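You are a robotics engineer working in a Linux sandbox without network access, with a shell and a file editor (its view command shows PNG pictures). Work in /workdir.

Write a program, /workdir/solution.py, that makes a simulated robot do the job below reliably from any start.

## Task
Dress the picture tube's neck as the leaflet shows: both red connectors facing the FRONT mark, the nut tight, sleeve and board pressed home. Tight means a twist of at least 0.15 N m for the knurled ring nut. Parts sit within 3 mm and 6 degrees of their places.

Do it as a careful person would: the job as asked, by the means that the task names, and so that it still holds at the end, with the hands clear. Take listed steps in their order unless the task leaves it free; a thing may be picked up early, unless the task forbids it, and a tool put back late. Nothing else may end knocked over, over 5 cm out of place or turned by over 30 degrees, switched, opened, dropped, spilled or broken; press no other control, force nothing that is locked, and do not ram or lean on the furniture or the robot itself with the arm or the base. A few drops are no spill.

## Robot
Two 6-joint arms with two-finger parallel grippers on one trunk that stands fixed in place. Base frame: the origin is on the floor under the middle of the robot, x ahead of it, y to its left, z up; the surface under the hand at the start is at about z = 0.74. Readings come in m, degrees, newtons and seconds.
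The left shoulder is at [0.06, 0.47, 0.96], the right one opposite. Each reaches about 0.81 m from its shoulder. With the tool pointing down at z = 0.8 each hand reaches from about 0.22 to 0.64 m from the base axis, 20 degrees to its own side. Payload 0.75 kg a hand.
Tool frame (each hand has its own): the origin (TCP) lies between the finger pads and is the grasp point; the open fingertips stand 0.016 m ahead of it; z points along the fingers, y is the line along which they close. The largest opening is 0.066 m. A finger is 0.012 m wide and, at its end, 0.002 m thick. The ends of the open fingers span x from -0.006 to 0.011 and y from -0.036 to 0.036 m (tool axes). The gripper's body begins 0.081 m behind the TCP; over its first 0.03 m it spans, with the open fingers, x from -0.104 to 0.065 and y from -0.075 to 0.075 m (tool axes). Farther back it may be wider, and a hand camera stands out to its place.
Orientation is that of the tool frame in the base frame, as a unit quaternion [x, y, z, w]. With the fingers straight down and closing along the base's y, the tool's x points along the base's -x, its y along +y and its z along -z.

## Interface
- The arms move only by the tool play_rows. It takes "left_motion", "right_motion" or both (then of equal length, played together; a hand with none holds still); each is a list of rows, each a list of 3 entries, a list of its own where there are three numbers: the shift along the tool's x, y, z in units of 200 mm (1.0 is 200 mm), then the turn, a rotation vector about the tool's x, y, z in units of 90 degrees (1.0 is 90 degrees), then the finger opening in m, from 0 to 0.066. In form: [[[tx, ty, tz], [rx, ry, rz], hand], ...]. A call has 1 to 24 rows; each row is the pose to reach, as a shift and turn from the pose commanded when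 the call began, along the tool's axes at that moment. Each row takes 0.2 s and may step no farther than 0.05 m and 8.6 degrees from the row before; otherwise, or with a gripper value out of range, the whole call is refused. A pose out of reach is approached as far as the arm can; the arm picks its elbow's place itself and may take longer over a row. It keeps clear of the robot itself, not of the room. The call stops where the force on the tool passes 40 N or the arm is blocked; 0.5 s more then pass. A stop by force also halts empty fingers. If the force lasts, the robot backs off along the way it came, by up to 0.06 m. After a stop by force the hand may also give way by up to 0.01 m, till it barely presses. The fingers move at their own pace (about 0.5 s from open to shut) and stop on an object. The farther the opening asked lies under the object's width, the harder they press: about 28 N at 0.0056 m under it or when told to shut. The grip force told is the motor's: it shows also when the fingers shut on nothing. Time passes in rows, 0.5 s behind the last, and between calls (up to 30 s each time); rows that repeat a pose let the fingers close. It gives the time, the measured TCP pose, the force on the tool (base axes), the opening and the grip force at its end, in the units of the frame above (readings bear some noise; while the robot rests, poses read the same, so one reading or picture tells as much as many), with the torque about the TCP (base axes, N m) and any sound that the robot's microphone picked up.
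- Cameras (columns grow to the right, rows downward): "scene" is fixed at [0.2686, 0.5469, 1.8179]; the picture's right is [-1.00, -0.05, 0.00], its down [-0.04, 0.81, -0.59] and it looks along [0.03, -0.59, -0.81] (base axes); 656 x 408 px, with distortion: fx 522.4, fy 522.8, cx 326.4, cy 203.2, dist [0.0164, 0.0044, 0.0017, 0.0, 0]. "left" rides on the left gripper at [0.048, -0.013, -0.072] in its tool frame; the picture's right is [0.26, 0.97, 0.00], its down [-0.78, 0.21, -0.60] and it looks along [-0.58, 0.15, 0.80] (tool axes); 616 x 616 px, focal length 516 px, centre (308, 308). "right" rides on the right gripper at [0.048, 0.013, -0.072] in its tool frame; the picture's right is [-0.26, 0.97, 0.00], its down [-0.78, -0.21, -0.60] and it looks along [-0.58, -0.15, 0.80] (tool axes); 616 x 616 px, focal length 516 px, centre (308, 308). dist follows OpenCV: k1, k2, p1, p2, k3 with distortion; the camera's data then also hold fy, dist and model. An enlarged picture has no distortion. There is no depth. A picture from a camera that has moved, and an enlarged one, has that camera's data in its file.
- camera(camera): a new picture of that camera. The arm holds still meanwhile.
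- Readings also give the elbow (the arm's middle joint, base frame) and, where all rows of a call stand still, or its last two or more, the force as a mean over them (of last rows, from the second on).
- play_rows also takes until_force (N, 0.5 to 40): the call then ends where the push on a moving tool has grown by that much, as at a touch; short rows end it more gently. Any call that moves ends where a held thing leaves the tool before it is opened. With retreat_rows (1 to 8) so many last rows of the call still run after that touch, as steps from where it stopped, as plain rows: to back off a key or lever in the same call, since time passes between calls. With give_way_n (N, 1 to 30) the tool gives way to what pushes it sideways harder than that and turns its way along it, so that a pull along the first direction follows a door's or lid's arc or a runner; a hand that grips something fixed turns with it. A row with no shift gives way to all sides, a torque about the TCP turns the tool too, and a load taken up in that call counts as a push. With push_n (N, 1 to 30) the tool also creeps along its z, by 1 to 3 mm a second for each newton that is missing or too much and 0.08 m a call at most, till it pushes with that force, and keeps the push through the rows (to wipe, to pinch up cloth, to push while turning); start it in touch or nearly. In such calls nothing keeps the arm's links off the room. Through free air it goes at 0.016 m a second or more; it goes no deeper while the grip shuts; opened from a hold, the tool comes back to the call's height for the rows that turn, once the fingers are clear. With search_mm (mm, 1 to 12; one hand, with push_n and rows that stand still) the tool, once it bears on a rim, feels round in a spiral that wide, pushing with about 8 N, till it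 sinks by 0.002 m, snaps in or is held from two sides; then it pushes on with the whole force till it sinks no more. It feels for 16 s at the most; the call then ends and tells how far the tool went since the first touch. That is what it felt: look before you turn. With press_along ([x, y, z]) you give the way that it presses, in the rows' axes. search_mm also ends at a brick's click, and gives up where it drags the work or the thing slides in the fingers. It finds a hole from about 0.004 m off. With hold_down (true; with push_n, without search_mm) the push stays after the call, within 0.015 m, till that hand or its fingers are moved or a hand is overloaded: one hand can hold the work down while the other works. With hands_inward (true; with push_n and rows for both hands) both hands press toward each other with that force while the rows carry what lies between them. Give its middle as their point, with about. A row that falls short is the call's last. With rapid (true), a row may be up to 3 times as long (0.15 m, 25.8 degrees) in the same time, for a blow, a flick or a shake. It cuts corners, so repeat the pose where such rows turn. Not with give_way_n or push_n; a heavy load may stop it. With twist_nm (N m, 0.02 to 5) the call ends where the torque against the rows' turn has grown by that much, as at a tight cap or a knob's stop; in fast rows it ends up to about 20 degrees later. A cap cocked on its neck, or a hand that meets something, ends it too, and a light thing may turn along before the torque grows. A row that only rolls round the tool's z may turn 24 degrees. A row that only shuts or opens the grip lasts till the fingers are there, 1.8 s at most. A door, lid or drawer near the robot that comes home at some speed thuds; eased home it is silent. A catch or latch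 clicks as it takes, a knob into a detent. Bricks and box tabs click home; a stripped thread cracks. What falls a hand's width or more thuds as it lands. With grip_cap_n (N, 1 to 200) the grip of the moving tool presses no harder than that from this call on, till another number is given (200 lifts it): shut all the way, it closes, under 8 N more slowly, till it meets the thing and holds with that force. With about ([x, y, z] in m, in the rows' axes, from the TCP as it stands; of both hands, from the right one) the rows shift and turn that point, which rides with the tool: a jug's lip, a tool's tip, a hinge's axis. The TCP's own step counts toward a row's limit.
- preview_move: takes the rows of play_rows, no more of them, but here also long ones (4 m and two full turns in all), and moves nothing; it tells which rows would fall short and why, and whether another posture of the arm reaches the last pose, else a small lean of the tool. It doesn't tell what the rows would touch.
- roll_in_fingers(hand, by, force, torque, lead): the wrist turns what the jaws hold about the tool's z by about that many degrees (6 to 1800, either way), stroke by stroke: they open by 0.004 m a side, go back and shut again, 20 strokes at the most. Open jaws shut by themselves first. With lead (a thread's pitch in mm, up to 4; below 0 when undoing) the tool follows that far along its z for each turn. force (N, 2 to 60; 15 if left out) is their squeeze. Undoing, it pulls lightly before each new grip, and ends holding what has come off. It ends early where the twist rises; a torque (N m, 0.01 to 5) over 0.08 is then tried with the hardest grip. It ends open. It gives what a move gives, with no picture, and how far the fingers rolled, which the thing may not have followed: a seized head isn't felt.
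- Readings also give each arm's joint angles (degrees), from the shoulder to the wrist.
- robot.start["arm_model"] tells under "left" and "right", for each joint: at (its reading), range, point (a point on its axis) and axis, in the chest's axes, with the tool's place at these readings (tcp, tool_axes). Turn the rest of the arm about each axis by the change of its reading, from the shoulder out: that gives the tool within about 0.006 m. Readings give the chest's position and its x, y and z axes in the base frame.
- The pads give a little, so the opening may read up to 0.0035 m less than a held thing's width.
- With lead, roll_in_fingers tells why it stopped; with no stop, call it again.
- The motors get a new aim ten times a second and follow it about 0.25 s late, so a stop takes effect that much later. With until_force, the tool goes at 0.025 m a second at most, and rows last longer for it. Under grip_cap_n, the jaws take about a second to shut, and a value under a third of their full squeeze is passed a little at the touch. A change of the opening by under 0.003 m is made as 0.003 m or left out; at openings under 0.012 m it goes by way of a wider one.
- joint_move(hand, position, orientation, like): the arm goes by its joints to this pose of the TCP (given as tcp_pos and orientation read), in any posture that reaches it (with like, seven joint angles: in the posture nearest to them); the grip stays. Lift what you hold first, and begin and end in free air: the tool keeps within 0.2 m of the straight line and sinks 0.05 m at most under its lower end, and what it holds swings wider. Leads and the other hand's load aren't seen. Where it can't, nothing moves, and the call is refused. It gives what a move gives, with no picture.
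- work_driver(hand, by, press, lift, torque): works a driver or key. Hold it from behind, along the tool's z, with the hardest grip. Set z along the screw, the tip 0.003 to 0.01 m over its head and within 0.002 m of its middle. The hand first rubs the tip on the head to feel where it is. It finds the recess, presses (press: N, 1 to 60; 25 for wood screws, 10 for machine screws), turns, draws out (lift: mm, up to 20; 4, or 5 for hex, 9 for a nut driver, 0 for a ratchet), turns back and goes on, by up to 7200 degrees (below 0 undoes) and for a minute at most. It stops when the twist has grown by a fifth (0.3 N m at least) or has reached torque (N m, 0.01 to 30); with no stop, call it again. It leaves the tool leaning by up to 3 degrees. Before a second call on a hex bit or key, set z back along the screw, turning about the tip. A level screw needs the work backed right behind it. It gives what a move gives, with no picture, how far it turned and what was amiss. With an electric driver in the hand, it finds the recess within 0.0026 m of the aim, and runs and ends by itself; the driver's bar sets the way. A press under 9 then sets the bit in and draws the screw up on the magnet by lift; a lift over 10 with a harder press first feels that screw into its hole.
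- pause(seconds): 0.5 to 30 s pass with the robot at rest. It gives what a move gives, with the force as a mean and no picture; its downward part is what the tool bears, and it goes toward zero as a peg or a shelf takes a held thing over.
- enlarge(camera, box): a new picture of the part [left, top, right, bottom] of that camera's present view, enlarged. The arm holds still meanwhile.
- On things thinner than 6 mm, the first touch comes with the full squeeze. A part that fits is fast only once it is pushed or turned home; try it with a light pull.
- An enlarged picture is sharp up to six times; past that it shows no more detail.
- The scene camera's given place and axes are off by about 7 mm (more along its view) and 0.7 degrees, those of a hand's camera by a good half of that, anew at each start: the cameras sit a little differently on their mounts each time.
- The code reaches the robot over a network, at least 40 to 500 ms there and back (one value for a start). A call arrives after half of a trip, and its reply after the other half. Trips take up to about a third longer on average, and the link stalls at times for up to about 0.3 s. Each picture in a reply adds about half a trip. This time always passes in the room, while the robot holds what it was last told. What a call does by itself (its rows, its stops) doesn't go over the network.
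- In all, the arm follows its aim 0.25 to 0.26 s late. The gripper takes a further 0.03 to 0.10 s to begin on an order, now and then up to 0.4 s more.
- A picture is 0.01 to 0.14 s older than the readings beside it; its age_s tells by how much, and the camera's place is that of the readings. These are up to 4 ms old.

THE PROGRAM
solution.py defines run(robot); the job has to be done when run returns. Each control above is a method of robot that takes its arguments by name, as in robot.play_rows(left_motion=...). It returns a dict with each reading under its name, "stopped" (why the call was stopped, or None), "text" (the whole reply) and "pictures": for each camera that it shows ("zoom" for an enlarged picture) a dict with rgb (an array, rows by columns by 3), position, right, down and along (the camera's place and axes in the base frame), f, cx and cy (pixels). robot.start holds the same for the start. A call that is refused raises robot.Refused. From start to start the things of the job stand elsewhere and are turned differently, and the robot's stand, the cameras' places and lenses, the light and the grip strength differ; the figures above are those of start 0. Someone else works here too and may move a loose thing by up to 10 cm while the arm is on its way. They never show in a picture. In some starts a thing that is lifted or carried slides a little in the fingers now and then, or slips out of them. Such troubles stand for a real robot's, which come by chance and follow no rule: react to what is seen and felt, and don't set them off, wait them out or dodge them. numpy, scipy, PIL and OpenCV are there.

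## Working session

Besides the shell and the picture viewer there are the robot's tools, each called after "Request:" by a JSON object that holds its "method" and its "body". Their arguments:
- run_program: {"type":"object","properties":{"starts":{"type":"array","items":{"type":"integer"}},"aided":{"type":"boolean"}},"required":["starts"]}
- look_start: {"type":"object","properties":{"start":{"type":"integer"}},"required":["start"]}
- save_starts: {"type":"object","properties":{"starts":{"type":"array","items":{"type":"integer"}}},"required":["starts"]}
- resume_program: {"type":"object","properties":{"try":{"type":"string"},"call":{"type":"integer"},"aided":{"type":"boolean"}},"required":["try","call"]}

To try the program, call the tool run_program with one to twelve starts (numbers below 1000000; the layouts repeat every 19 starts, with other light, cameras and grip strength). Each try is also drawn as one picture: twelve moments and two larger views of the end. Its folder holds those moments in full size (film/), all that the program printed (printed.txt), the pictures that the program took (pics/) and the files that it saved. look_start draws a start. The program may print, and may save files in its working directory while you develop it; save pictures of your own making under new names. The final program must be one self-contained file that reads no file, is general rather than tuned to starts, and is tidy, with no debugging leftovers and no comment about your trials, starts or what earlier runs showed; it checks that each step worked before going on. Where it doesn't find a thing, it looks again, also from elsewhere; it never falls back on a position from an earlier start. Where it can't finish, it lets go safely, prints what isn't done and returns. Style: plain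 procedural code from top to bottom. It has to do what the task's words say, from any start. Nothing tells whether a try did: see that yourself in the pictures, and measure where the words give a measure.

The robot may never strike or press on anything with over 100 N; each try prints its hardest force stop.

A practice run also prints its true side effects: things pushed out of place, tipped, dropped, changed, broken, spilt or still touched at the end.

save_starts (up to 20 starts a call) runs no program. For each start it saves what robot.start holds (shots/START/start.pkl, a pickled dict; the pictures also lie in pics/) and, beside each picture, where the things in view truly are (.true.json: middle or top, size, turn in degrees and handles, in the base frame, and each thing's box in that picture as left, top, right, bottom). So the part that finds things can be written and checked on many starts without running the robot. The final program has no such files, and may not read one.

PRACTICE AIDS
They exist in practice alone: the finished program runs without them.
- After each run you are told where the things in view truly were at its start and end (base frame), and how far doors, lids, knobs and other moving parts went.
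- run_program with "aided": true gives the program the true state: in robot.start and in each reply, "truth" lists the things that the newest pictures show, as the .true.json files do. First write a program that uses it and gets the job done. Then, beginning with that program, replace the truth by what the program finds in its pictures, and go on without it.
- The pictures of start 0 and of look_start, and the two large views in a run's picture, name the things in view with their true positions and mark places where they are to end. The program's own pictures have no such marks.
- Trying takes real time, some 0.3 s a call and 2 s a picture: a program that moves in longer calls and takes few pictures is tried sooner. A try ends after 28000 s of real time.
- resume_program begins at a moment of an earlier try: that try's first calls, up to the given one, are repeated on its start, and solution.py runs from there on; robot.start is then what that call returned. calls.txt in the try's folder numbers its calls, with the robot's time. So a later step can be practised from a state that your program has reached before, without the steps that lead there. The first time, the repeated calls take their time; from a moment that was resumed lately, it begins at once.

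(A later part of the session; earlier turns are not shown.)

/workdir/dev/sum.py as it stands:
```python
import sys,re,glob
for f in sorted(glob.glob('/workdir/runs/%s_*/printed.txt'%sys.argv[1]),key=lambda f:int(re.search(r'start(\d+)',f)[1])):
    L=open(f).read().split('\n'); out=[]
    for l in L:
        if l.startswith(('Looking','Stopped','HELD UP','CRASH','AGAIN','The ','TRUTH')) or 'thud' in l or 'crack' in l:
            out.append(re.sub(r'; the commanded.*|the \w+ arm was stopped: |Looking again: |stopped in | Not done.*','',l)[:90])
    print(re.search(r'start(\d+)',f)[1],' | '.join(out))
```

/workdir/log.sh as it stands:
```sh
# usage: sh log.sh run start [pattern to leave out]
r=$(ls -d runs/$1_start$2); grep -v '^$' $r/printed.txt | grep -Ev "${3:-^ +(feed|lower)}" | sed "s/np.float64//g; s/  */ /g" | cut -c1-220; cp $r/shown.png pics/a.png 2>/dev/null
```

```bash
cd /workdir; python3 dev/sum.py 040; sh log.sh 040 23 'settle|feed|lower' | cut -c1-220 | tail -75
```

```text
23 AGAIN orange ring | AGAIN orange ring | The neck is dressed.
49 row 5 (right hand): the held thing left the tool | TRUTH board [0.398, -0.067, 0.754] 7.0 tilt 180 | the board is not to be seen on the neck. | TRUTH board [0.398, -0.067, 0.754] 7.0 tilt 180 | the board is not to be seen on the neck. | TRUTH board [0.398, -0.067, 0.754] 7.0 tilt 180 | the board is not to be seen on the neck. | TRUTH board [0.398, -0.067, 0.754] 7.0 tilt 180 | the board is not to be seen on the neck. | TRUTH board [0.398, -0.067, 0.754] 7.0 tilt 180 | the board is not to be seen on the neck. | TRUTH board [0.398, -0.067, 0.754] 7.0 tilt 180 | the board is not to be seen on the neck. | TRUTH board [0.398, -0.067, 0.754] 7.0 tilt 180 | the board is not to be seen on the neck. | TRUTH board [0.398, -0.067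, 0.754] 7.0 tilt 180 | Stopped, because the board could not be mounted.
56 HELD UP orange ring -40.7 tilt 0 | HELD UP orange ring -39.5 tilt 9 | HELD UP blue ring -39.3 tilt 0 | HELD UP blue ring -44.2 tilt 3 | HELD UP blue ring -34.3 tilt 1 | AGAIN blue ring | The neck is dressed.
57 HELD UP green ring -35.1 tilt 0 | HELD UP green ring -36.3 tilt 1 | HELD UP green ring -36.7 tilt 0 | HELD UP green ring -36.1 tilt 1 | HELD UP green ring -36.3 tilt 1 | HELD UP green ring -37.2 tilt 6 | The neck is dressed.
58 HELD UP sleeve -22.2 tilt 2 | HELD UP sleeve -25.1 tilt 4 | HELD UP nut -36.3 tilt 0 | the nut is not between the fingers. | TRUTH nut [0.408, -0.06, 0.91] -128.0 tilt 0 | the board is not where it was. | TRUTH board [0.434, 0.109, 0.754] -148.0 tilt 0 | The neck is dressed.
59 The neck is dressed.
60 HELD UP sleeve -13.8 tilt 0 | HELD UP sleeve -25.4 tilt 4 | The neck is dressed.
62 HELD UP orange ring -36.1 tilt 0 | HELD UP green ring -34.6 tilt 0 | HELD UP board -1.5 tilt 0 | The neck is dressed.
63 HELD UP green ring -35.0 tilt 1 | The neck is dressed.
64 HELD UP sleeve -15.5 tilt 3 | HELD UP sleeve -12.7 tilt 0 | HELD UP blue ring -35.4 tilt 0 | HELD UP blue ring -35.6 tilt 0 | HELD UP blue ring -38.9 tilt 21 | HELD UP board -1.1 tilt 3 | The neck is dressed.
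65 the yoke is not where it was. | TRUTH yoke [0.509, 0.019, 0.763] 67.0 tilt 0 | HELD UP board -1.1 tilt 0 | The neck is dressed.
66 the nut is not where it was. | TRUTH nut [0.282, -0.228, 0.745] -43.0 tilt 0 | The neck is dressed.
AGAIN orange ring
#28 held orange ring [ 3.8 -0.1 9.3] moved [ 0.7 -0.8 0.1] [0. 0.1 0.5] sure 0.27 open 42.6
HEARD pop None 496.1
#29 held orange ring [ 3.2 -0.1 9.3] moved [-0.6 0. 0. ] [ 0.2 -9. -14.7] sure 0.28 open 42.2
#30 held orange ring [ 3.2 -0.1 9.3] moved [0. 0. 0.] [ 0. -0. -0.] sure 0.31 open 42.2
bottom orange ring 14.0 snapped False
#31 on neck orange ring [-1.1 0.6 2.2] [ 2.1 -0.5 164.9] agree 0.50
AGAIN orange ring
#32 held orange ring [ 0.6 -0. 11.5] moved [-2.5 -1.4 2.4] [1.5 2.1 8.5] sure 0.42 open 42.2
#33 held orange ring [ 0.6 -0. 13.5] moved [0. 0. 2.] [-0. 0. -0.] sure 0.44 open 41.6
bottom orange ring 8.9 snapped False
#34 on neck orange ring [-0.5 0.7 1.8] [ 0.2 -0.3 -0.1] agree 0.43
CHECKPOINT orange 564.7
leg blue ring right lean 28 turn 190 cost 21 None
#35 inspect blue ring [-1.2 1.6 0.2] -0.3 agree 0.68
#36 inspect blue ring [-0.4 0.3 0.1] -0.3 agree 0.59
#37 held blue ring [ 4.9 0.2 14.8] moved [-0. -0.2 0.4] [ 0. -0. 0.1] sure 0.61 open 42.2
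#38 held blue ring [ 4.9 0.2 14.8] moved [ 0. -0. -0.] [ 0. -0. -0.] sure 0.77 open 42.2
#39 held blue ring [ 4.9 0.2 14.8] moved [0. 0. 0.] [-0. -0. -0.] sure 0.71 open 42.2
HEARD snap None 611.1
#40 held blue ring [ 4.9 0.2 14.8] moved [ 0. 0. -0.] [ 0. -0. -0.] sure 0.42 open 42.2
bottom blue ring 4.5 snapped True
#41 on neck blue ring [-0.7 -0.8 0.9] [-0.1 -0. 0.8] agree 0.32
CHECKPOINT blue 629.9
leg green ring right lean 21 turn 190 cost 25 None
#42 inspect green ring [ 1.2 1.3 -0.1] -1.8 agree 0.66
#43 inspect green ring [-0.3 0.3 0.2] 0.9 agree 0.59
#44 held green ring [ 4. 0.1 15.3] moved [-1. -0. 1.] [ 0. -0. 0.] sure 0.66 open 42.2
#45 held green ring [ 4. 0.1 15.3] moved [ 0. -0. -0.] [ 0. 0. -0.] sure 0.81 open 42.2
#46 held green ring [ 4. 0.1 15.3] moved [0. 0. 0.] [-0. -0. -0.] sure 0.74 open 42.2
#47 held green ring [ 4. 0.1 15.3] moved [-0. -0. -0.] [ 0. 0. -0.] sure 0.43 open 41.9
bottom green ring 4.3 snapped False
#48 on neck green ring [ 0.1 -0.6 0.7] [ 0. -0.5 -1.5] agree 0.44
CHECKPOINT green 695.0
leg nut right lean 21 turn 320 cost 16 None
#49 inspect nut [0.5 0.9 0.1] -0.0 agree 0.95
#50 inspect nut [-0.3 0.2 -0.1] 0.0 agree 0.93
#51 held nut [ 8.1 0.2 19.1] moved [ 0.1 -0.5 0.4] [-0. 0. 0.] sure 0.89 open 39.6
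#52 held nut [ 8.1 0.2 19.1] moved [-0. 0. -0.] [ 0. -0. 0.] sure 0.84 open 39.6
#53 held nut [ 8.1 0.2 19.1] moved [-0. -0. -0.] [-0. 0. -0.] sure 0.67 open 39.6
#54 held nut [ 8.1 0.1 19.2] moved [ 0.1 -0. 0.1] [-0. 0. 0.] sure 0.61 open 39.6
bottom nut 4.8 snapped False
#55 on neck nut [-0.2 -0.3 5. ] [ 0.1 -0.2 -0. ] agree 0.72
stroke [ 35. 100. 100.]
 stroke [0.09 0.05 0.05 0.04 0.13 0.1 0.1 0.12] [ -3.6 0.3 -22.2] lag [ 1.2 -0.2 3.2] 0.9 F [ 1. -2. -3.] o 38.9
 stroke [ 0.08 0.1 0.07 -0.01 0.08 0.09 0.1 0.11] [ -1.9 -0. -22.2] lag [-1.3 -0.8 3.7] -0.4 F [-4. -8. -2.] o 39.6
 stroke [0.11 0.04 0.05 0.01 0.09 0.12 0.14 0.13 0.11] [ -3.8 -0.2 -22.2] lag [ 1.1 -2.2 3.7] -0.1 F [-2. -5. -1.] o 39.6
 stroke [0.12 0.08 0.05 0.07 0.02 0.08 0.15 0.12 0.13] [ -4. -0.1 -23.8] lag [-1. -0.7 1.8] 0.2 F [-2. -6. -2.] o 39.3
 stroke [0.1 0.1 0.04 0.04 0.05 0.05 0.14 0.12 0.13] [ -2.1 -0.1 -21.6] lag [-1.9 -0.1 3.4] -0.5 F [-4. -8. -1.] o 39.3
 stroke [0.13 0.09 0.09 0.1 0.04 0.12 0.1 0.16 0.15 0.15 0.15 0.17] [ -4.4 0.1 -24.2] lag [ 0.1 -1.6 2.1] 0.3 F [-4. -7. -2.] o 39.6
 stroke [0.1 0.1 0.02 0.04 0.07 0.1 0.1 0.1 ] [ -5.2 0.7 -22.4] lag [ 0.1 -1.5 3.1] -1.3 F [-4. -8. -2.] o 38.9
 stroke [0.1 0.07 0.03 0.07 0.1 0.11 0.11] [ -3.5 0.1 -22.3] lag [ 0. -1.3 3.6] 0.1 F [-5. -8. 1.] o 39.6
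 stroke [0.07 0.06 0.02 0.07 0.07 0.12 0.07 0.13] [ -2.7 0.2 -22.4] lag [-1.2 -0.6 3. ] 0.8 F [-3. -6. -2.] o 39.3
 stroke [0.09 0.12 0.06 0.05 0.05 0.06 0.11 0.17 0.15] [ -4. -0. -21.7] lag [ 0.5 -0.5 2.4] -0.3 F [-0. -5. -2.] o 38.9
 stroke [0.17 0.24 0.17 0.18 0.26 0.28 0.2 0.29 0.35 0.45] [ -2. -3.6 -22.4] lag [-0.7 -0.4 -9.1] 0.8 F [ 7. 6. -1.] o 38.9
#56 on neck nut [-0.3 -0. 0.4] [ 0.1 -0.2 -0. ] agree 0.77
CHECKPOINT nut 1102.1
leg board left lean 0 turn 0 cost 55 [0.3 0.04 0.7405]
#57 inspect board [-1.3 -0.8 -1.1] -3.5 agree 0.79
#58 inspect board [ 0. 0.2 -0.3] -0.0 agree 0.69
#59 held board [ 3.2 0.2 35.4] moved [-0. -0.5 -0.1] [ 0. -0. -0.1] sure 0.58 open 26.7
#60 held board [ 3.2 0.2 35.4] moved [ 0. -0. 0.] [-0. -0. 0.] sure 0.60 open 26.7
#61 held board [ 3.2 0.2 35.4] moved [-0. 0. -0.] [ 0. 0. -0.] sure 0.61 open 26.7
leg board right lean 28 turn 180 cost 25 None
#62 inspect board [-2.1 0.1 0.8] 0.2 agree 0.55
#63 inspect board [ 0.2 0.5 -0.5] 0.8 agree 0.51
#64 held board [16.1 -0.2 34.6] moved [-0.2 1. 0. ] [-0.1 0. -0.3] sure 0.68 open 27.1
#65 held board [16.1 -0.2 34.6] moved [-0. 0. -0.] [-0. 0. -0.] sure 0.71 open 27.1
#66 held board [16.1 -0.2 34.6] moved [ 0. -0. 0.] [0. 0. 0.] sure 0.65 open 26.7
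#67 held board [16.1 -0.2 34.6] moved [ 0. -0. 0.] [0. 0. 0.] sure 0.65 open 26.7
HEARD snap None 1240.5
bottom board 0.7 snapped True
#68 on neck board [ 0.3 -0.8 0.6] [ 0.1 -1. 0.9] agree 0.46
CHECKPOINT board 1251.7
The neck is dressed.
```

```bash
cd /workdir && sh log.sh 040 23 'settle' | cut -c1-200 | sed -n '/CHECKPOINT sleeve/,/CHECKPOINT blue/p'; cat dev/ev.py; python3 dev/ev.py 040 23 | tail -50
```

```text
CHECKPOINT sleeve 405.1
leg orange ring right lean 21 turn 190 cost 36 None
#21 inspect orange ring [ 1.2 -0.6 -0.1] -2.4 agree 0.65
#22 inspect orange ring [-0.3 0.1 0.2] 0.6 agree 0.55
#23 held orange ring [ 5.7 0.2 15.1] moved [-0.1 -0.1 0.1] [-0.5 -0. -1.2] sure 0.64 open 42.2
#24 held orange ring [ 5.7 0.2 15.1] moved [0. 0. 0.] [ 0. -0. -0.] sure 0.80 open 42.2
#25 held orange ring [ 5.7 0.2 15.1] moved [ 0. 0. -0.] [0. 0. 0.] sure 0.78 open 42.2
 feed [0.5 0.5 4.6] [ 7. 10. 2.]
 feed [0.9 0.1 2.9] [1. 3. 2.]
 feed [-0. -0.2 -7.2] [-0. -2. 2.]
 feed [ -0.1 -0.4 -14.8] [2. 3. 2.]
 feed [ 0.3 0.3 -21.2] [1. 1. 1.]
 feed [ 0.5 0.7 -25.4] [1. 1. 3.]
 feed [ -0.9 -0.7 -32.6] [5. 6. 0.]
 feed [ -0.7 -0.2 -35.4] [ 7. 11. 2.]
 feed [ 0.1 -0.2 -36.6] [6. 7. 0.]
 feed [ -0. -0.6 -38.7] [4. 5. 0.]
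 feed [ -0.3 -0.2 -38.6] [0. 2. 0.]
 feed [ -0.1 0.4 -44.1] [3. 5. 2.]
 feed [ -0.7 0.1 -44.3] [1. 1. 1.]
 feed [ 0.1 0.3 -45.4] [-2. -0. 0.]
 feed [ -0.4 -0.7 -49.3] [-5. -7. -0.]
#26 held orange ring [ 5.6 -0.3 17. ] moved [-0. -0.4 1.9] [2.9 2. 4.8] sure 0.39 open 41.6
 lower [ -0.3 0.5 -37.4] lag [ -3.9 1. -10.3] 0.1 F [5. 9. 2.] o 41.6
bottom orange ring 2.6 snapped False
#27 on neck orange ring [-0.6 0.1 1.1] [ -0.3 0.2 -172.1] agree 0.36
AGAIN orange ring
#28 held orange ring [ 3.8 -0.1 9.3] moved [ 0.7 -0.8 0.1] [0. 0.1 0.5] sure 0.27 open 42.6
HEARD pop None 496.1
#29 held orange ring [ 3.2 -0.1 9.3] moved [-0.6 0. 0. ] [ 0.2 -9. -14.7] sure 0.28 open 42.2
#30 held orange ring [ 3.2 -0.1 9.3] moved [0. 0. 0.] [ 0. -0. -0.] sure 0.31 open 42.2
 lower [ 2.1 0.3 -37.9] lag [ -2.6 -3. -10.8] 0.6 F [1. 1. 4.] o 41.3
 lower [ 2.1 0.3 -37.9] lag [-2.6 -3. -7.8] 0.6 F [1. 0. 7.] o 41.3
 lower [ 2.1 0.3 -38.1] lag [-2.5 -3. -5. ] 0.7 F [0. 1. 8.] o 41.3
bottom orange ring 14.0 snapped False
#31 on neck orange ring [-1.1 0.6 2.2] [ 2.1 -0.5 164.9] agree 0.50
AGAIN orange ring
#32 held orange ring [ 0.6 -0. 11.5] moved [-2.5 -1.4 2.4] [1.5 2.1 8.5] sure 0.42 open 42.2
#33 held orange ring [ 0.6 -0. 13.5] moved [0. 0. 2.] [-0. 0. -0.] sure 0.44 open 41.6
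 lower [ -2.5 2.4 -32.3] lag [ 0.4 -5.5 -13.6] -0.3 F [-4. -6. -1.] o 41.3
 lower [ -2.4 2.4 -32.3] lag [ 0.7 -5.6 -10.5] -0.0 F [0. 1. 0.] o 41.3
 lower [ -2. 2.4 -35.2] lag [ 1.3 -5.7 -10.3] -0.1 F [3. 4. 4.] o 41.3
bottom orange ring 8.9 snapped False
#34 on neck orange ring [-0.5 0.7 1.8] [ 0.2 -0.3 -0.1] agree 0.43
CHECKPOINT orange 564.7
leg blue ring right lean 28 turn 190 cost 21 None
#35 inspect blue ring [-1.2 1.6 0.2] -0.3 agree 0.68
#36 inspect blue ring [-0.4 0.3 0.1] -0.3 agree 0.59
#37 held blue ring [ 4.9 0.2 14.8] moved [-0. -0.2 0.4] [ 0. -0. 0.1] sure 0.61 open 42.2
#38 held blue ring [ 4.9 0.2 14.8] moved [ 0. -0. -0.] [ 0. -0. -0.] sure 0.77 open 42.2
#39 held blue ring [ 4.9 0.2 14.8] moved [0. 0. 0.] [-0. -0. -0.] sure 0.71 open 42.2
 feed [0.1 0.6 7. ] [1. 1. 2.]
 feed [-0. 0.4 0.4] [1. 1. 2.]
 feed [-0.6 0.6 -7.4] [0. 1. 2.]
 feed [ -0.9 0.6 -14.9] [1. 1. 2.]
 feed [ 1.4 0.4 -22.3] [1. 1. 2.]
 feed [ 0.5 -0.7 -29.1] [3. 5. 2.]
 feed [ 0.1 -0.2 -32.3] [5. 7. 1.]
 feed [ -0.9 -0.8 -35.4] [-1. 1. -1.]
 feed [ -0.3 -0.1 -36. ] [1. 2. 2.]
HEARD snap None 611.1
 feed [ -0.2 -0.1 -37.7] [-2. -4. 0.]
 feed [ -0.5 -0.5 -40.9] [-3. -3. 1.]
 feed [ -0. -0. -41.5] [-2. -2. 0.]
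 feed [ 0.3 0.2 -43.1] [-1. -2. 1.]
 feed [ -0.2 1. -47.8] [4. 4. 1.]
#40 held blue ring [ 4.9 0.2 14.8] moved [ 0. 0. -0.] [ 0. -0. -0.] sure 0.42 open 42.2
 lower [ -2.6 0.3 -32.8] lag [-1.3 0.9 5.9] -0.3 F [1. 3. 5.] o 42.2
 lower [ -2.5 0.4 -33.1] lag [-1.2 1. 8.4] 0.0 F [ 0. 2. 11.] o 42.2
bottom blue ring 4.5 snapped True
#41 on neck blue ring [-0.7 -0.8 0.9] [-0.1 -0. 0.8] agree 0.32
CHECKPOINT blue 629.9
import sys; sys.path.insert(0,'/workdir/dev')
from L import *
import glob
# per picture: fit yaw error against truth, and true yaws of the rings on the neck
for r in sys.argv[2:]:
    F=load('runs/%s_start%s/fits.pkl'%(sys.argv[1],r)); print('==',r); last={}
    for i,(n,p,q) in enumerate(F):
        T={t['name']:t for t in p['truth'] or []}; t=T.get(NAMES[n]); out=''
        if t and 'front' in PARTS[n]:
            e=D(wrap(yaw_of(q[1])-Rd(t['yaw']-90)))
            if abs(e)>2.5: out+=' fit err %.0f'%e
        for k in PARTS:
            t=T.get(NAMES[k])
            if t and 'front' in PARTS[k] and t['centre'][2]>0.85 and abs(t['centre'][2]-0.9467-PARTS[k]['seat'])<0.03 and abs(t['yaw']-last.get(k,999))>2: out+=' | %s %.0f'%(k,t['yaw']); last[k]=t['yaw']
        if out: print(i,n,p['by'],out)
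== 23
12 yoke on_neck  | yoke -90
26 orange ring inspect_held  | orange ring -95
27 orange ring on_neck  fit err -173 | orange ring -89
28 orange ring inspect_held  fit err -173
29 orange ring inspect_held  fit err -156
30 orange ring inspect_held  fit err -157
31 orange ring on_neck  | orange ring 74
32 orange ring inspect_held  | yoke -83 | orange ring 65
33 orange ring inspect_held  | yoke -78
34 orange ring on_neck  | orange ring -90
40 blue ring inspect_held  | blue ring -90
47 green ring inspect_held  | green ring -91
56 nut on_neck  | orange ring -94 | blue ring -129 | green ring 156
61 board inspect_held  | board 10
67 board inspect_held  | board -91
```

View /workdir/pics/a.png

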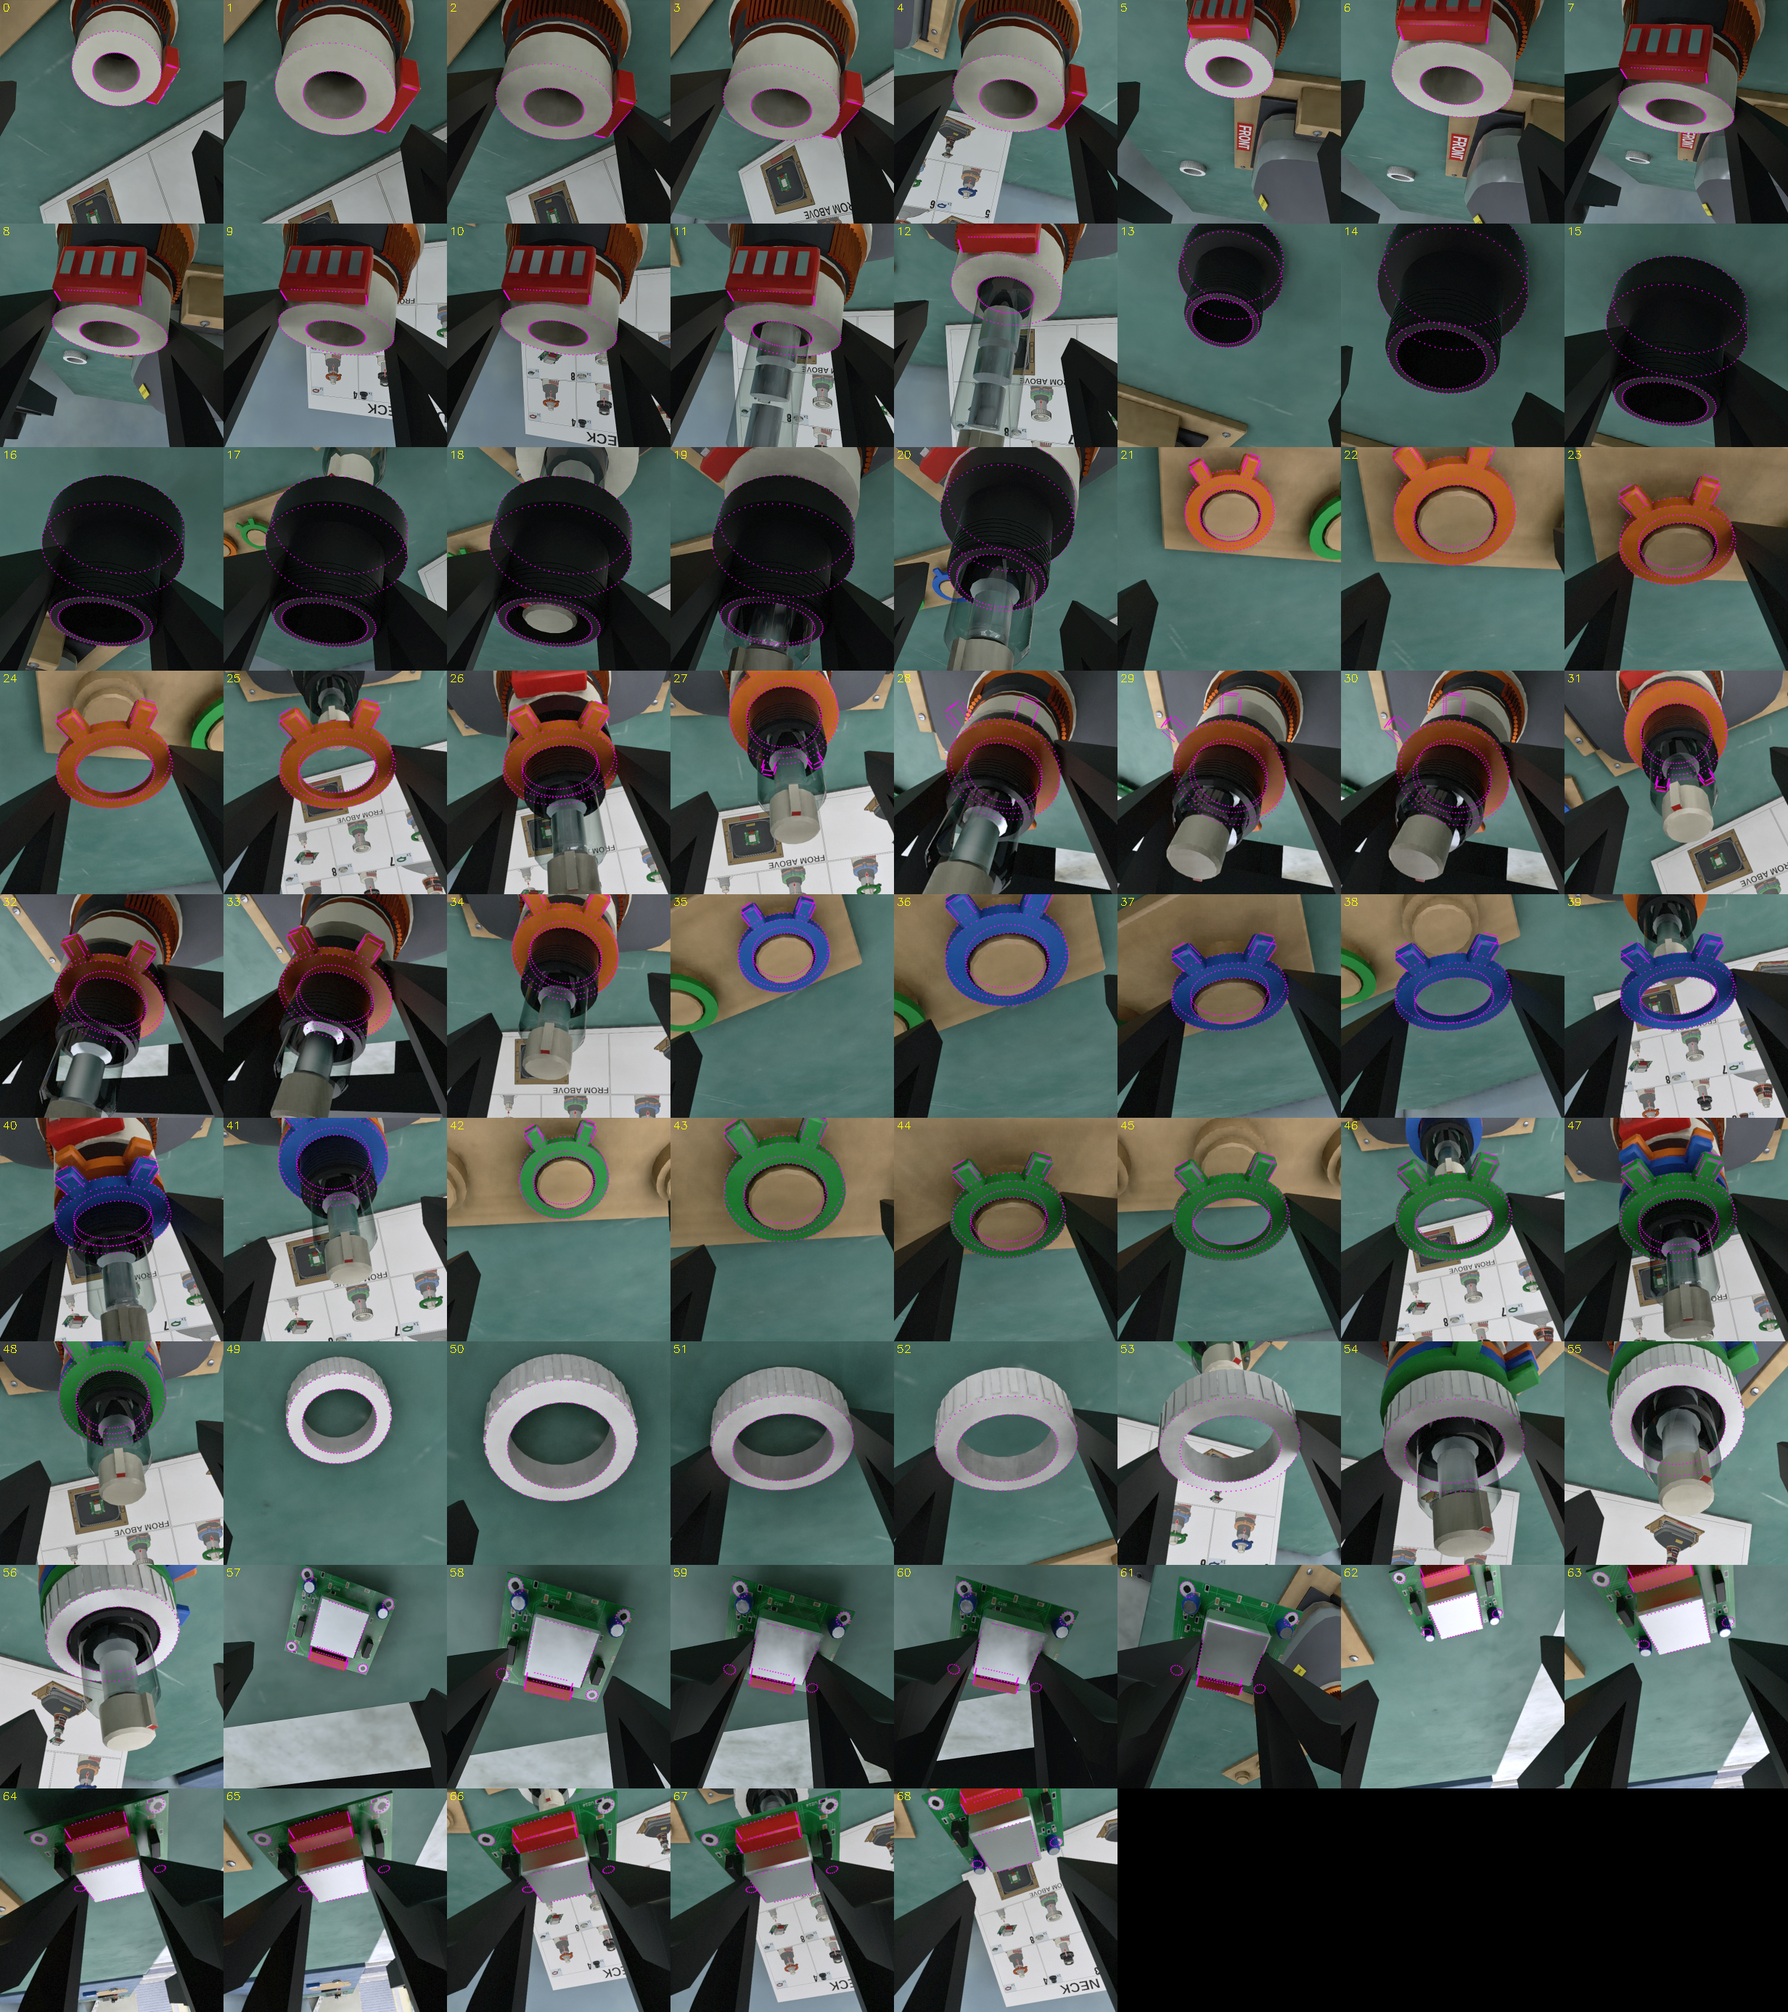

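```bash
cd /workdir && sh log.sh 040 49 'xxxx' | cut -c1-200 | sed -n '/CHECKPOINT nut/,/CHECKPOINT trouble1/p'; sh log.sh 040 49 'xxxx' | grep -E '^stroke|^ stroke' | cut -c1-170;  sh log.sh 040 63 'xxxx' | grep -E '^stroke|^ stroke'| cut -c1-170; grep -n -B12 -A3 'left the tool' runs/040_start49/calls.txt | cut -c1-200 | head -40
```

```text
CHECKPOINT nut 1005.9
leg board left lean 0 turn 180 cost 62 [ 0.35 -0.02 0.7398]
#55 inspect board [-1.9 1.3 1. ] -1.1 agree 0.68
#56 inspect board [-0.1 0.1 -0.1] 0.2 agree 0.66
#57 held board [ 2.5 -0. 37. ] moved [-0.5 -0.7 0.2] [0. 0. 0.7] sure 0.67 open 26.8
#58 held board [ 2.5 -0. 37. ] moved [ 0. -0. -0.] [ 0. -0. 0.] sure 0.70 open 26.8
#59 held board [ 2.5 -0. 37. ] moved [ 0. -0. 0.] [-0. 0. -0.] sure 0.67 open 26.8
 lower [-155.3 42.5 -162. ] lag [ 1.3 -1.7 3.3] -0.2 F [ 2. -2. 2.] o 26.8
 lower [-155.3 42.3 -163.2] lag [ 1.3 -2. 5.1] -0.1 F [ 1. -2. 1.] o 26.8
 lower [-155.8 43.3 -168.5] lag [ 0.9 -1. 2.9] -0.0 F [-3. 6. 1.] o 26.8
 lower [-155.8 43.5 -169. ] lag [ 0.9 -0.8 5.4] -0.0 F [-2. 3. 5.] o 26.8
 lower [-155.4 42.8 -169. ] lag [ 1.3 -1.5 8.4] -0.2 F [-2. 4. 8.] o 26.8
leg board right lean 28 turn 180 cost 23 None
#60 inspect board [-0.3 -0.9 -0.4] 1.8 agree 0.52
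#61 inspect board [-0. 0.1 0.2] 0.2 agree 0.47
#62 held board [16. 0.1 34.6] moved [-0.8 0.1 0.6] [1.1 0. 2. ] sure 0.62 open 26.9
#63 held board [16. 0.1 34.6] moved [0. 0. 0.] [-0. 0. 0.] sure 0.63 open 26.9
HEARD None stopped in row 5 (right hand): the held thing left the tool; the commanded pose is now the measured one 1099.0
Looking again: the right arm was stopped: stopped in row 5 (right hand): the held thing left the tool; the commanded pose is now the measured one.
TROUBLE ['dress', 'fetch', 'pick', 'move']
CHECKPOINT trouble1 1100.2
stroke [ 35. 90. 100.]
 stroke [0.07 0.09 0. 0.05 0.09 0.09 0.09] [ -4.9 1.3 -22.2] lag [ 0.6 -1.9 0.2] -0.5 F [-6. -7. -1.] o 39.3
 stroke [0.11 0.09 0.05 0.05 0.08 0.1 0.12] [ -3.9 1.1 -23.3] lag [ 0.3 -1.6 -1. ] 0.5 F [-4. -7. -2.] o 39.7
 stroke [ 0.1 0.06 0.04 -0.01 0.04 0.05 0.12 0.07 0.06] [ -4.1 1.7 -21.7] lag [ 0.4 -0.7 0.5] 0.2 F [-5. -8. -0.] o 39.3
 stroke [0.06 0.1 0.01 0.01 0.09 0.11 0.1 ] [ -4.5 1.2 -23.7] lag [ 0.7 -0.4 -0.9] -0.4 F [-3. -6. -1.] o 38.9
 stroke [ 0.05 0.06 -0.01 0.05 0.08 0.1 0.07] [ -4.5 1.2 -22.7] lag [ 0.7 -1.6 -1.6] -0.7 F [-8. -8. -2.] o 39.9
 stroke [ 0.09 0.06 0.04 0.06 0.1 -0.01 0.08] [ -4.4 0.8 -23.7] lag [ 1. -1.8 -1.6] 0.2 F [-4. -6. -2.] o 38.7
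 stroke [0.09 0.04 0.01 0.08 0.07 0.09 0.08] [ -4.8 0.9 -22.7] lag [ 0.7 -1.6 -3.1] 0.5 F [-3. -7. -2.] o 39.9
 stroke [0.1 0.02 0.01 0.02 0.06 0.09 0.09] [ -3.3 1. -22.1] lag [ 1.1 0.6 -0.3] 0.4 F [-4. -6. -1.] o 38.9
 stroke [0.08 0.06 0.02 0.07 0.08 0.09 0.11] [ -4.4 1.3 -22.7] lag [-0. -0.6 -0.6] 0.5 F [-6. -8. -1.] o 39.9
 stroke [0.08 0.09 0.01 0.04 0.1 0.11 0.08] [ -4.1 1.1 -23.9] lag [ 0.6 -0.9 -2. ] 0.2 F [-5. -6. -0.] o 38.8
 stroke [0.18 0.22 0.22 0.28 0.36 0.42] [ -2.4 -2.8 -22.9] lag [ 0.9 0.4 -13.2] 1.0 F [ 6. 4. -1.] o 39.9
stroke [ 35. 100. 100.]
 stroke [0.1 0.09 0.03 0.03 0.1 0.11 0.14] [ -5.6 0.3 -21.4] lag [ 2. -0.2 0.7] -0.6 F [-1. -5. -1.] o 39.4
 stroke [0.08 0.12 0.11 0.04 0.04 0.1 0.09 0.14 0.12] [ -3.4 -0.3 -24. ] lag [ 0.1 0.2 -0.5] -0.1 F [-0. -2. -2.] o 39.6
 stroke [ 0.08 0.08 0.06 -0.06 0.09 0.06 0.07 0.12] [ -2.5 0.1 -23.6] lag [-1.8 2.2 -0.8] -0.4 F [-2. -5. -3.] o 39.3
 stroke [0.1 0.08 0.06 0.05 0.02 0.08 0.12 0.13 0.13] [ -2.9 -0.1 -23.9] lag [0.3 0.3 0. ] -0.2 F [-2. -5. -3.] o 39.4
 stroke [0.13 0.12 0.11 0.08 0.06 0.01 0.1 0.11 0.1 ] [ -4. -0.2 -24.4] lag [ 0.7 -0.3 -0.2] -0.5 F [-2. -5. -4.] o 39.5
 stroke [0.15 0.13 0.08 0.06 0.04 0.06 0.1 0.09 0.14] [ -3.5 0.5 -22.7] lag [-0.3 -0.9 0.1] -0.6 F [ -6. -10. -1.] o 39.8
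 stroke [0.08 0.08 0.06 0.04 0.08 0.11 0.09 0.13] [ -3.2 0.3 -23.3] lag [ 0.4 1.1 -0.2] -0.0 F [-2. -4. -3.] o 39.9
 stroke [0.12 0.13 0.09 0.07 0.03 0.04 0.08 0.11 0.14] [ -3.7 0. -22. ] lag [ 1. 0.2 -0.7] -1.0 F [-2. -4. -4.] o 39.0
 stroke [0.11 0.07 0.03 0.01 0.06 0.07 0.15 0.13 0.16] [ -3.7 -0.2 -21.8] lag [1.1 1.2 1.7] 0.8 F [ 1. -2. -2.] o 39.9
 stroke [0.08 0.08 0.09 0. 0.07 0.08 0.09 0.15] [ -3.3 0.3 -22.6] lag [0.9 1.1 1. ] 0.2 F [-1. -5. -2.] o 38.7
 stroke [0.13 0.19 0.2 0.27 0.32 0.39 0.39 0.46] [ -1.4 -3.5 -23.4] lag [ 0.9 0.7 -10.9] 1.4 F [ 7. 7. -2.] o 39.9
```

```bash
cd /workdir && sh log.sh 040 57 'xxxx' | cut -c1-200 | sed -n '/CHECKPOINT blue/,/CHECKPOINT green/p'
```

```text
CHECKPOINT blue 394.3
leg green ring right lean 0 turn 170 cost 2 None
#30 inspect green ring [ 1.5 -1.4 -1.2] -1.3 agree 0.74
#31 inspect green ring [-0. 0.3 -0. ] -0.2 agree 0.67
#32 held green ring [ 3.4 -0.1 14.1] moved [-0. 0. 0.] [-0. 0. 0.] sure 0.73 open 42.2
#33 held green ring [ 2.9 0. 14.4] moved [-0.5 0.1 0.3] [-0.3 -1.1 -0.4] sure 0.84 open 42.2
#34 held green ring [ 2.9 0. 14.4] moved [-0. -0. 0.] [0. 0. 0.] sure 0.84 open 42.2
 feed [1.8 0.4 4.8] [1. 0. 2.]
 feed [ 0.7 0.6 -2.2] [0. 0. 2.]
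 feed [ -0.2 0.3 -10. ] [-0. -1. 2.]
 feed [ 0.2 1.1 -18.3] [ 1. -0. 2.]
 feed [ -0.3 -0.6 -24.4] [0. 1. 2.]
 feed [ 0.2 -0.2 -28.1] [-1. 0. 1.]
 feed [ 0.6 -0.1 -28.9] [-0. -0. 2.]
 feed [ -0.5 -0.4 -32.3] [-1. -1. 0.]
 feed [ -0.5 0.3 -33.1] [-1. 0. 1.]
 feed [ 0. 1. -34.6] [-0. 1. 3.]
 feed [ 0. 0.9 -34.7] [-1. 1. 8.]
#35 held green ring [ 2.9 0. 14.4] moved [-0. 0. 0.] [ 0. -0. -0.] sure 0.63 open 42.2
HELD UP green ring -35.1 tilt 0
#36 held green ring [ 2.9 0. 14.4] moved [-0. -0. 0.] [-0. -0. 0.] sure 0.80 open 42.2
 feed [0.6 0.1 3.8] [1. 1. 2.]
 feed [-0.3 1.1 -4.6] [1. 1. 2.]
 feed [ -0.6 0.7 -12.2] [-0. 0. 1.]
 feed [ 0.1 -0.3 -20.7] [1. 1. 1.]
 feed [ 0.3 -0. -25.8] [1. 1. 2.]
 feed [ 0.5 0.2 -27.5] [-0. 1. 0.]
 feed [ 0.3 0.1 -29.3] [ 0. -0. 2.]
 feed [ -0.5 -0.7 -31.9] [0. 1. 2.]
 feed [ -0.5 -0.8 -34.3] [-2. -1. 1.]
 feed [ -0.3 0.2 -35.2] [-0. -0. 1.]
 feed [ 0.7 0.7 -36.2] [ 1. 0. 11.]
#37 held green ring [ 2.9 0.1 14.2] moved [ 0. 0.1 -0.2] [ 0.1 -0.9 -0.6] sure 0.61 open 42.2
HELD UP green ring -36.3 tilt 1
#38 held green ring [ 2.9 0.1 14.2] moved [-0. -0. -0.] [-0. -0. 0.] sure 0.83 open 42.2
 feed [-0.7 0.5 3.9] [1. 1. 2.]
 feed [-0.3 0.8 -4. ] [0. 0. 2.]
 feed [ -0.3 0.9 -11.9] [0. 1. 2.]
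 feed [ -1. 0. -19.] [0. 0. 1.]
 feed [ -0.5 0. -25.2] [-0. -0. 2.]
 feed [ -0.8 0.6 -27.6] [ 1. -0. 2.]
 feed [ -0.7 0.6 -29.4] [0. 0. 1.]
 feed [ -0.7 0.4 -31.5] [ 1. -0. 2.]
 feed [ -0.5 0.7 -33.9] [1. 0. 2.]
 feed [ -0.1 0.4 -36.1] [1. 0. 2.]
 feed [ -0.1 0.3 -36.3] [ 1. -0. 6.]
 feed [ -0.1 0.3 -36.5] [-0. -2. 7.]
#39 held green ring [ 2.9 0.1 14.2] moved [0. 0. 0.] [-0. -0. -0.] sure 0.59 open 42.0
HELD UP green ring -36.7 tilt 0
#40 held green ring [ 2.9 0.1 13.9] moved [ 0. 0. -0.3] [-0.4 -2.9 -0.5] sure 0.78 open 42.0
 feed [1.8 1.1 5.7] [-1. -1. 2.]
 feed [ 1.2 -1.4 -2.3] [ 0. -0. 2.]
 feed [ 0. -1. -9.8] [-0. 0. 2.]
 feed [ 0.1 -0.1 -17.1] [-0. 0. 1.]
 feed [ -0.4 -0.6 -23.4] [0. 0. 1.]
 feed [ -0.2 -1.6 -27.3] [-0. -0. 2.]
 feed [ 0.7 -0.9 -29.2] [-0. 0. 2.]
 feed [ 0.5 -1.2 -31.4] [-0. 0. 2.]
 feed [ 0.7 -0.8 -33.3] [0. 0. 1.]
 feed [ 0.4 -1.1 -35.9] [ 0. -0. 4.]
 feed [ 0.8 -1. -36.3] [ 2. -1. 10.]
#41 held green ring [ 3.1 0.1 13.8] moved [ 0.1 0. -0.1] [-0.5 -0.8 -0.6] sure 0.66 open 42.0
HELD UP green ring -36.1 tilt 1
#42 held green ring [ 3.1 0.1 13.8] moved [ 0. -0. 0.] [0. 0. 0.] sure 0.82 open 42.0
 feed [1.1 1.3 4.7] [1. 0. 1.]
 feed [ 0. 1. -3.9] [-0. 0. 1.]
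 feed [ 0.8 0.7 -11. ] [-0. -0. 2.]
 feed [ 1. 0.6 -19.1] [1. 1. 2.]
 feed [ 0.2 0.7 -24.6] [-0. 1. 2.]
 feed [ 0.8 1.1 -27.2] [0. 0. 1.]
 feed [ 0.9 1.3 -28.8] [ 0. -0. 2.]
 feed [ 0.5 -0. -32.5] [-1. -1. 1.]
 feed [ 0.9 0.9 -33.7] [ 0. -0. 0.]
 feed [ 0.7 0.9 -35.7] [2. 1. 5.]
 feed [ 0.8 1. -36.1] [ 1. 0. 10.]
#43 held green ring [ 3. 0.2 13.6] moved [-0. 0. -0.2] [ 0.1 -1. -0.7] sure 0.63 open 42.0
HELD UP green ring -36.3 tilt 1
#44 held green ring [ 3. 0.2 13.6] moved [-0. 0. -0.] [0. 0. 0.] sure 0.84 open 42.0
 feed [-0.8 0.3 4.2] [0. 0. 1.]
 feed [-0.8 -0.2 -3.7] [ 0. -0. 3.]
 feed [ -0.9 -0.1 -12.8] [0. 0. 2.]
 feed [ -0.7 -0.1 -20.2] [0. 1. 2.]
 feed [ -0.4 -0.1 -25.3] [0. 0. 2.]
 feed [ -1.3 -0.9 -27.7] [0. 1. 0.]
 feed [ -0.8 -0.6 -30. ] [-0. -0. 1.]
 feed [ -0.7 -0.5 -30.8] [ 1. -1. 2.]
 feed [ -0.2 -0.2 -33. ] [0. 0. 2.]
 feed [ -1.4 0.7 -34.7] [0. 0. 5.]
 feed [ -1.3 0.8 -35.2] [ 0. -0. 5.]
 feed [ -0.3 0.2 -37.5] [-0. 0. 6.]
 feed [ -0.3 0.2 -37.6] [-0. 0. 8.]
#45 held green ring [ 2.8 0.2 13.4] moved [-0.3 0. -0.2] [-0.8 -6.3 -0.7] sure 0.61 open 42.0
HELD UP green ring -37.2 tilt 6
#46 held green ring [ 2.8 0.2 13.4] moved [ 0. 0. -0.] [ 0. 0. -0.] sure 0.83 open 42.0
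 feed [1.2 2.2 6.1] [0. 0. 2.]
 feed [-0.6 -0.5 -3.3] [-1. 0. 1.]
 feed [ 0.3 -0.6 -10.3] [0. 1. 1.]
 feed [ -0.1 0.2 -17.9] [-0. 0. 3.]
 feed [ -0.3 0.5 -23.4] [-0. -1. 1.]
 feed [ -0.4 0.1 -27.3] [-1. 0. 1.]
 feed [ 0.3 -0.4 -30.5] [1. 1. 1.]
 feed [ 0.1 -0.1 -31.5] [2. 1. 0.]
 feed [ -0.3 -0.2 -34. ] [1. 0. 1.]
 feed [ -0.6 -0.4 -35.9] [-0. 0. 2.]
 feed [ -0.6 -0.5 -36.2] [-2. -0. 4.]
 feed [ -0.2 -0.3 -40.6] [-2. -1. 1.]
 feed [ -0.1 -0.1 -41.5] [1. 0. 1.]
#47 held green ring [ 2.8 0.2 13.4] moved [0. 0. 0.] [-0. -0. 0.] sure 0.64 open 42.0
 lower [ 6.1 -2. -31.2] lag [ 2.1 -0.1 4.6] -0.1 F [-0. 0. 3.] o 42.0
 lower [ 6.6 -1.2 -31.9] lag [2.8 0.5 6.9] 0.2 F [ 1. -0. 6.] o 42.0
 lower [ 6.7 -1.4 -32.5] lag [2.9 0.4 9. ] 0.4 F [ 0. -1. 15.] o 41.8
bottom green ring 4.3 snapped False
#48 on neck green ring [0.1 0. 0.5] [ 0.3 -0.3 0.4] agree 0.57
CHECKPOINT green 576.4
```

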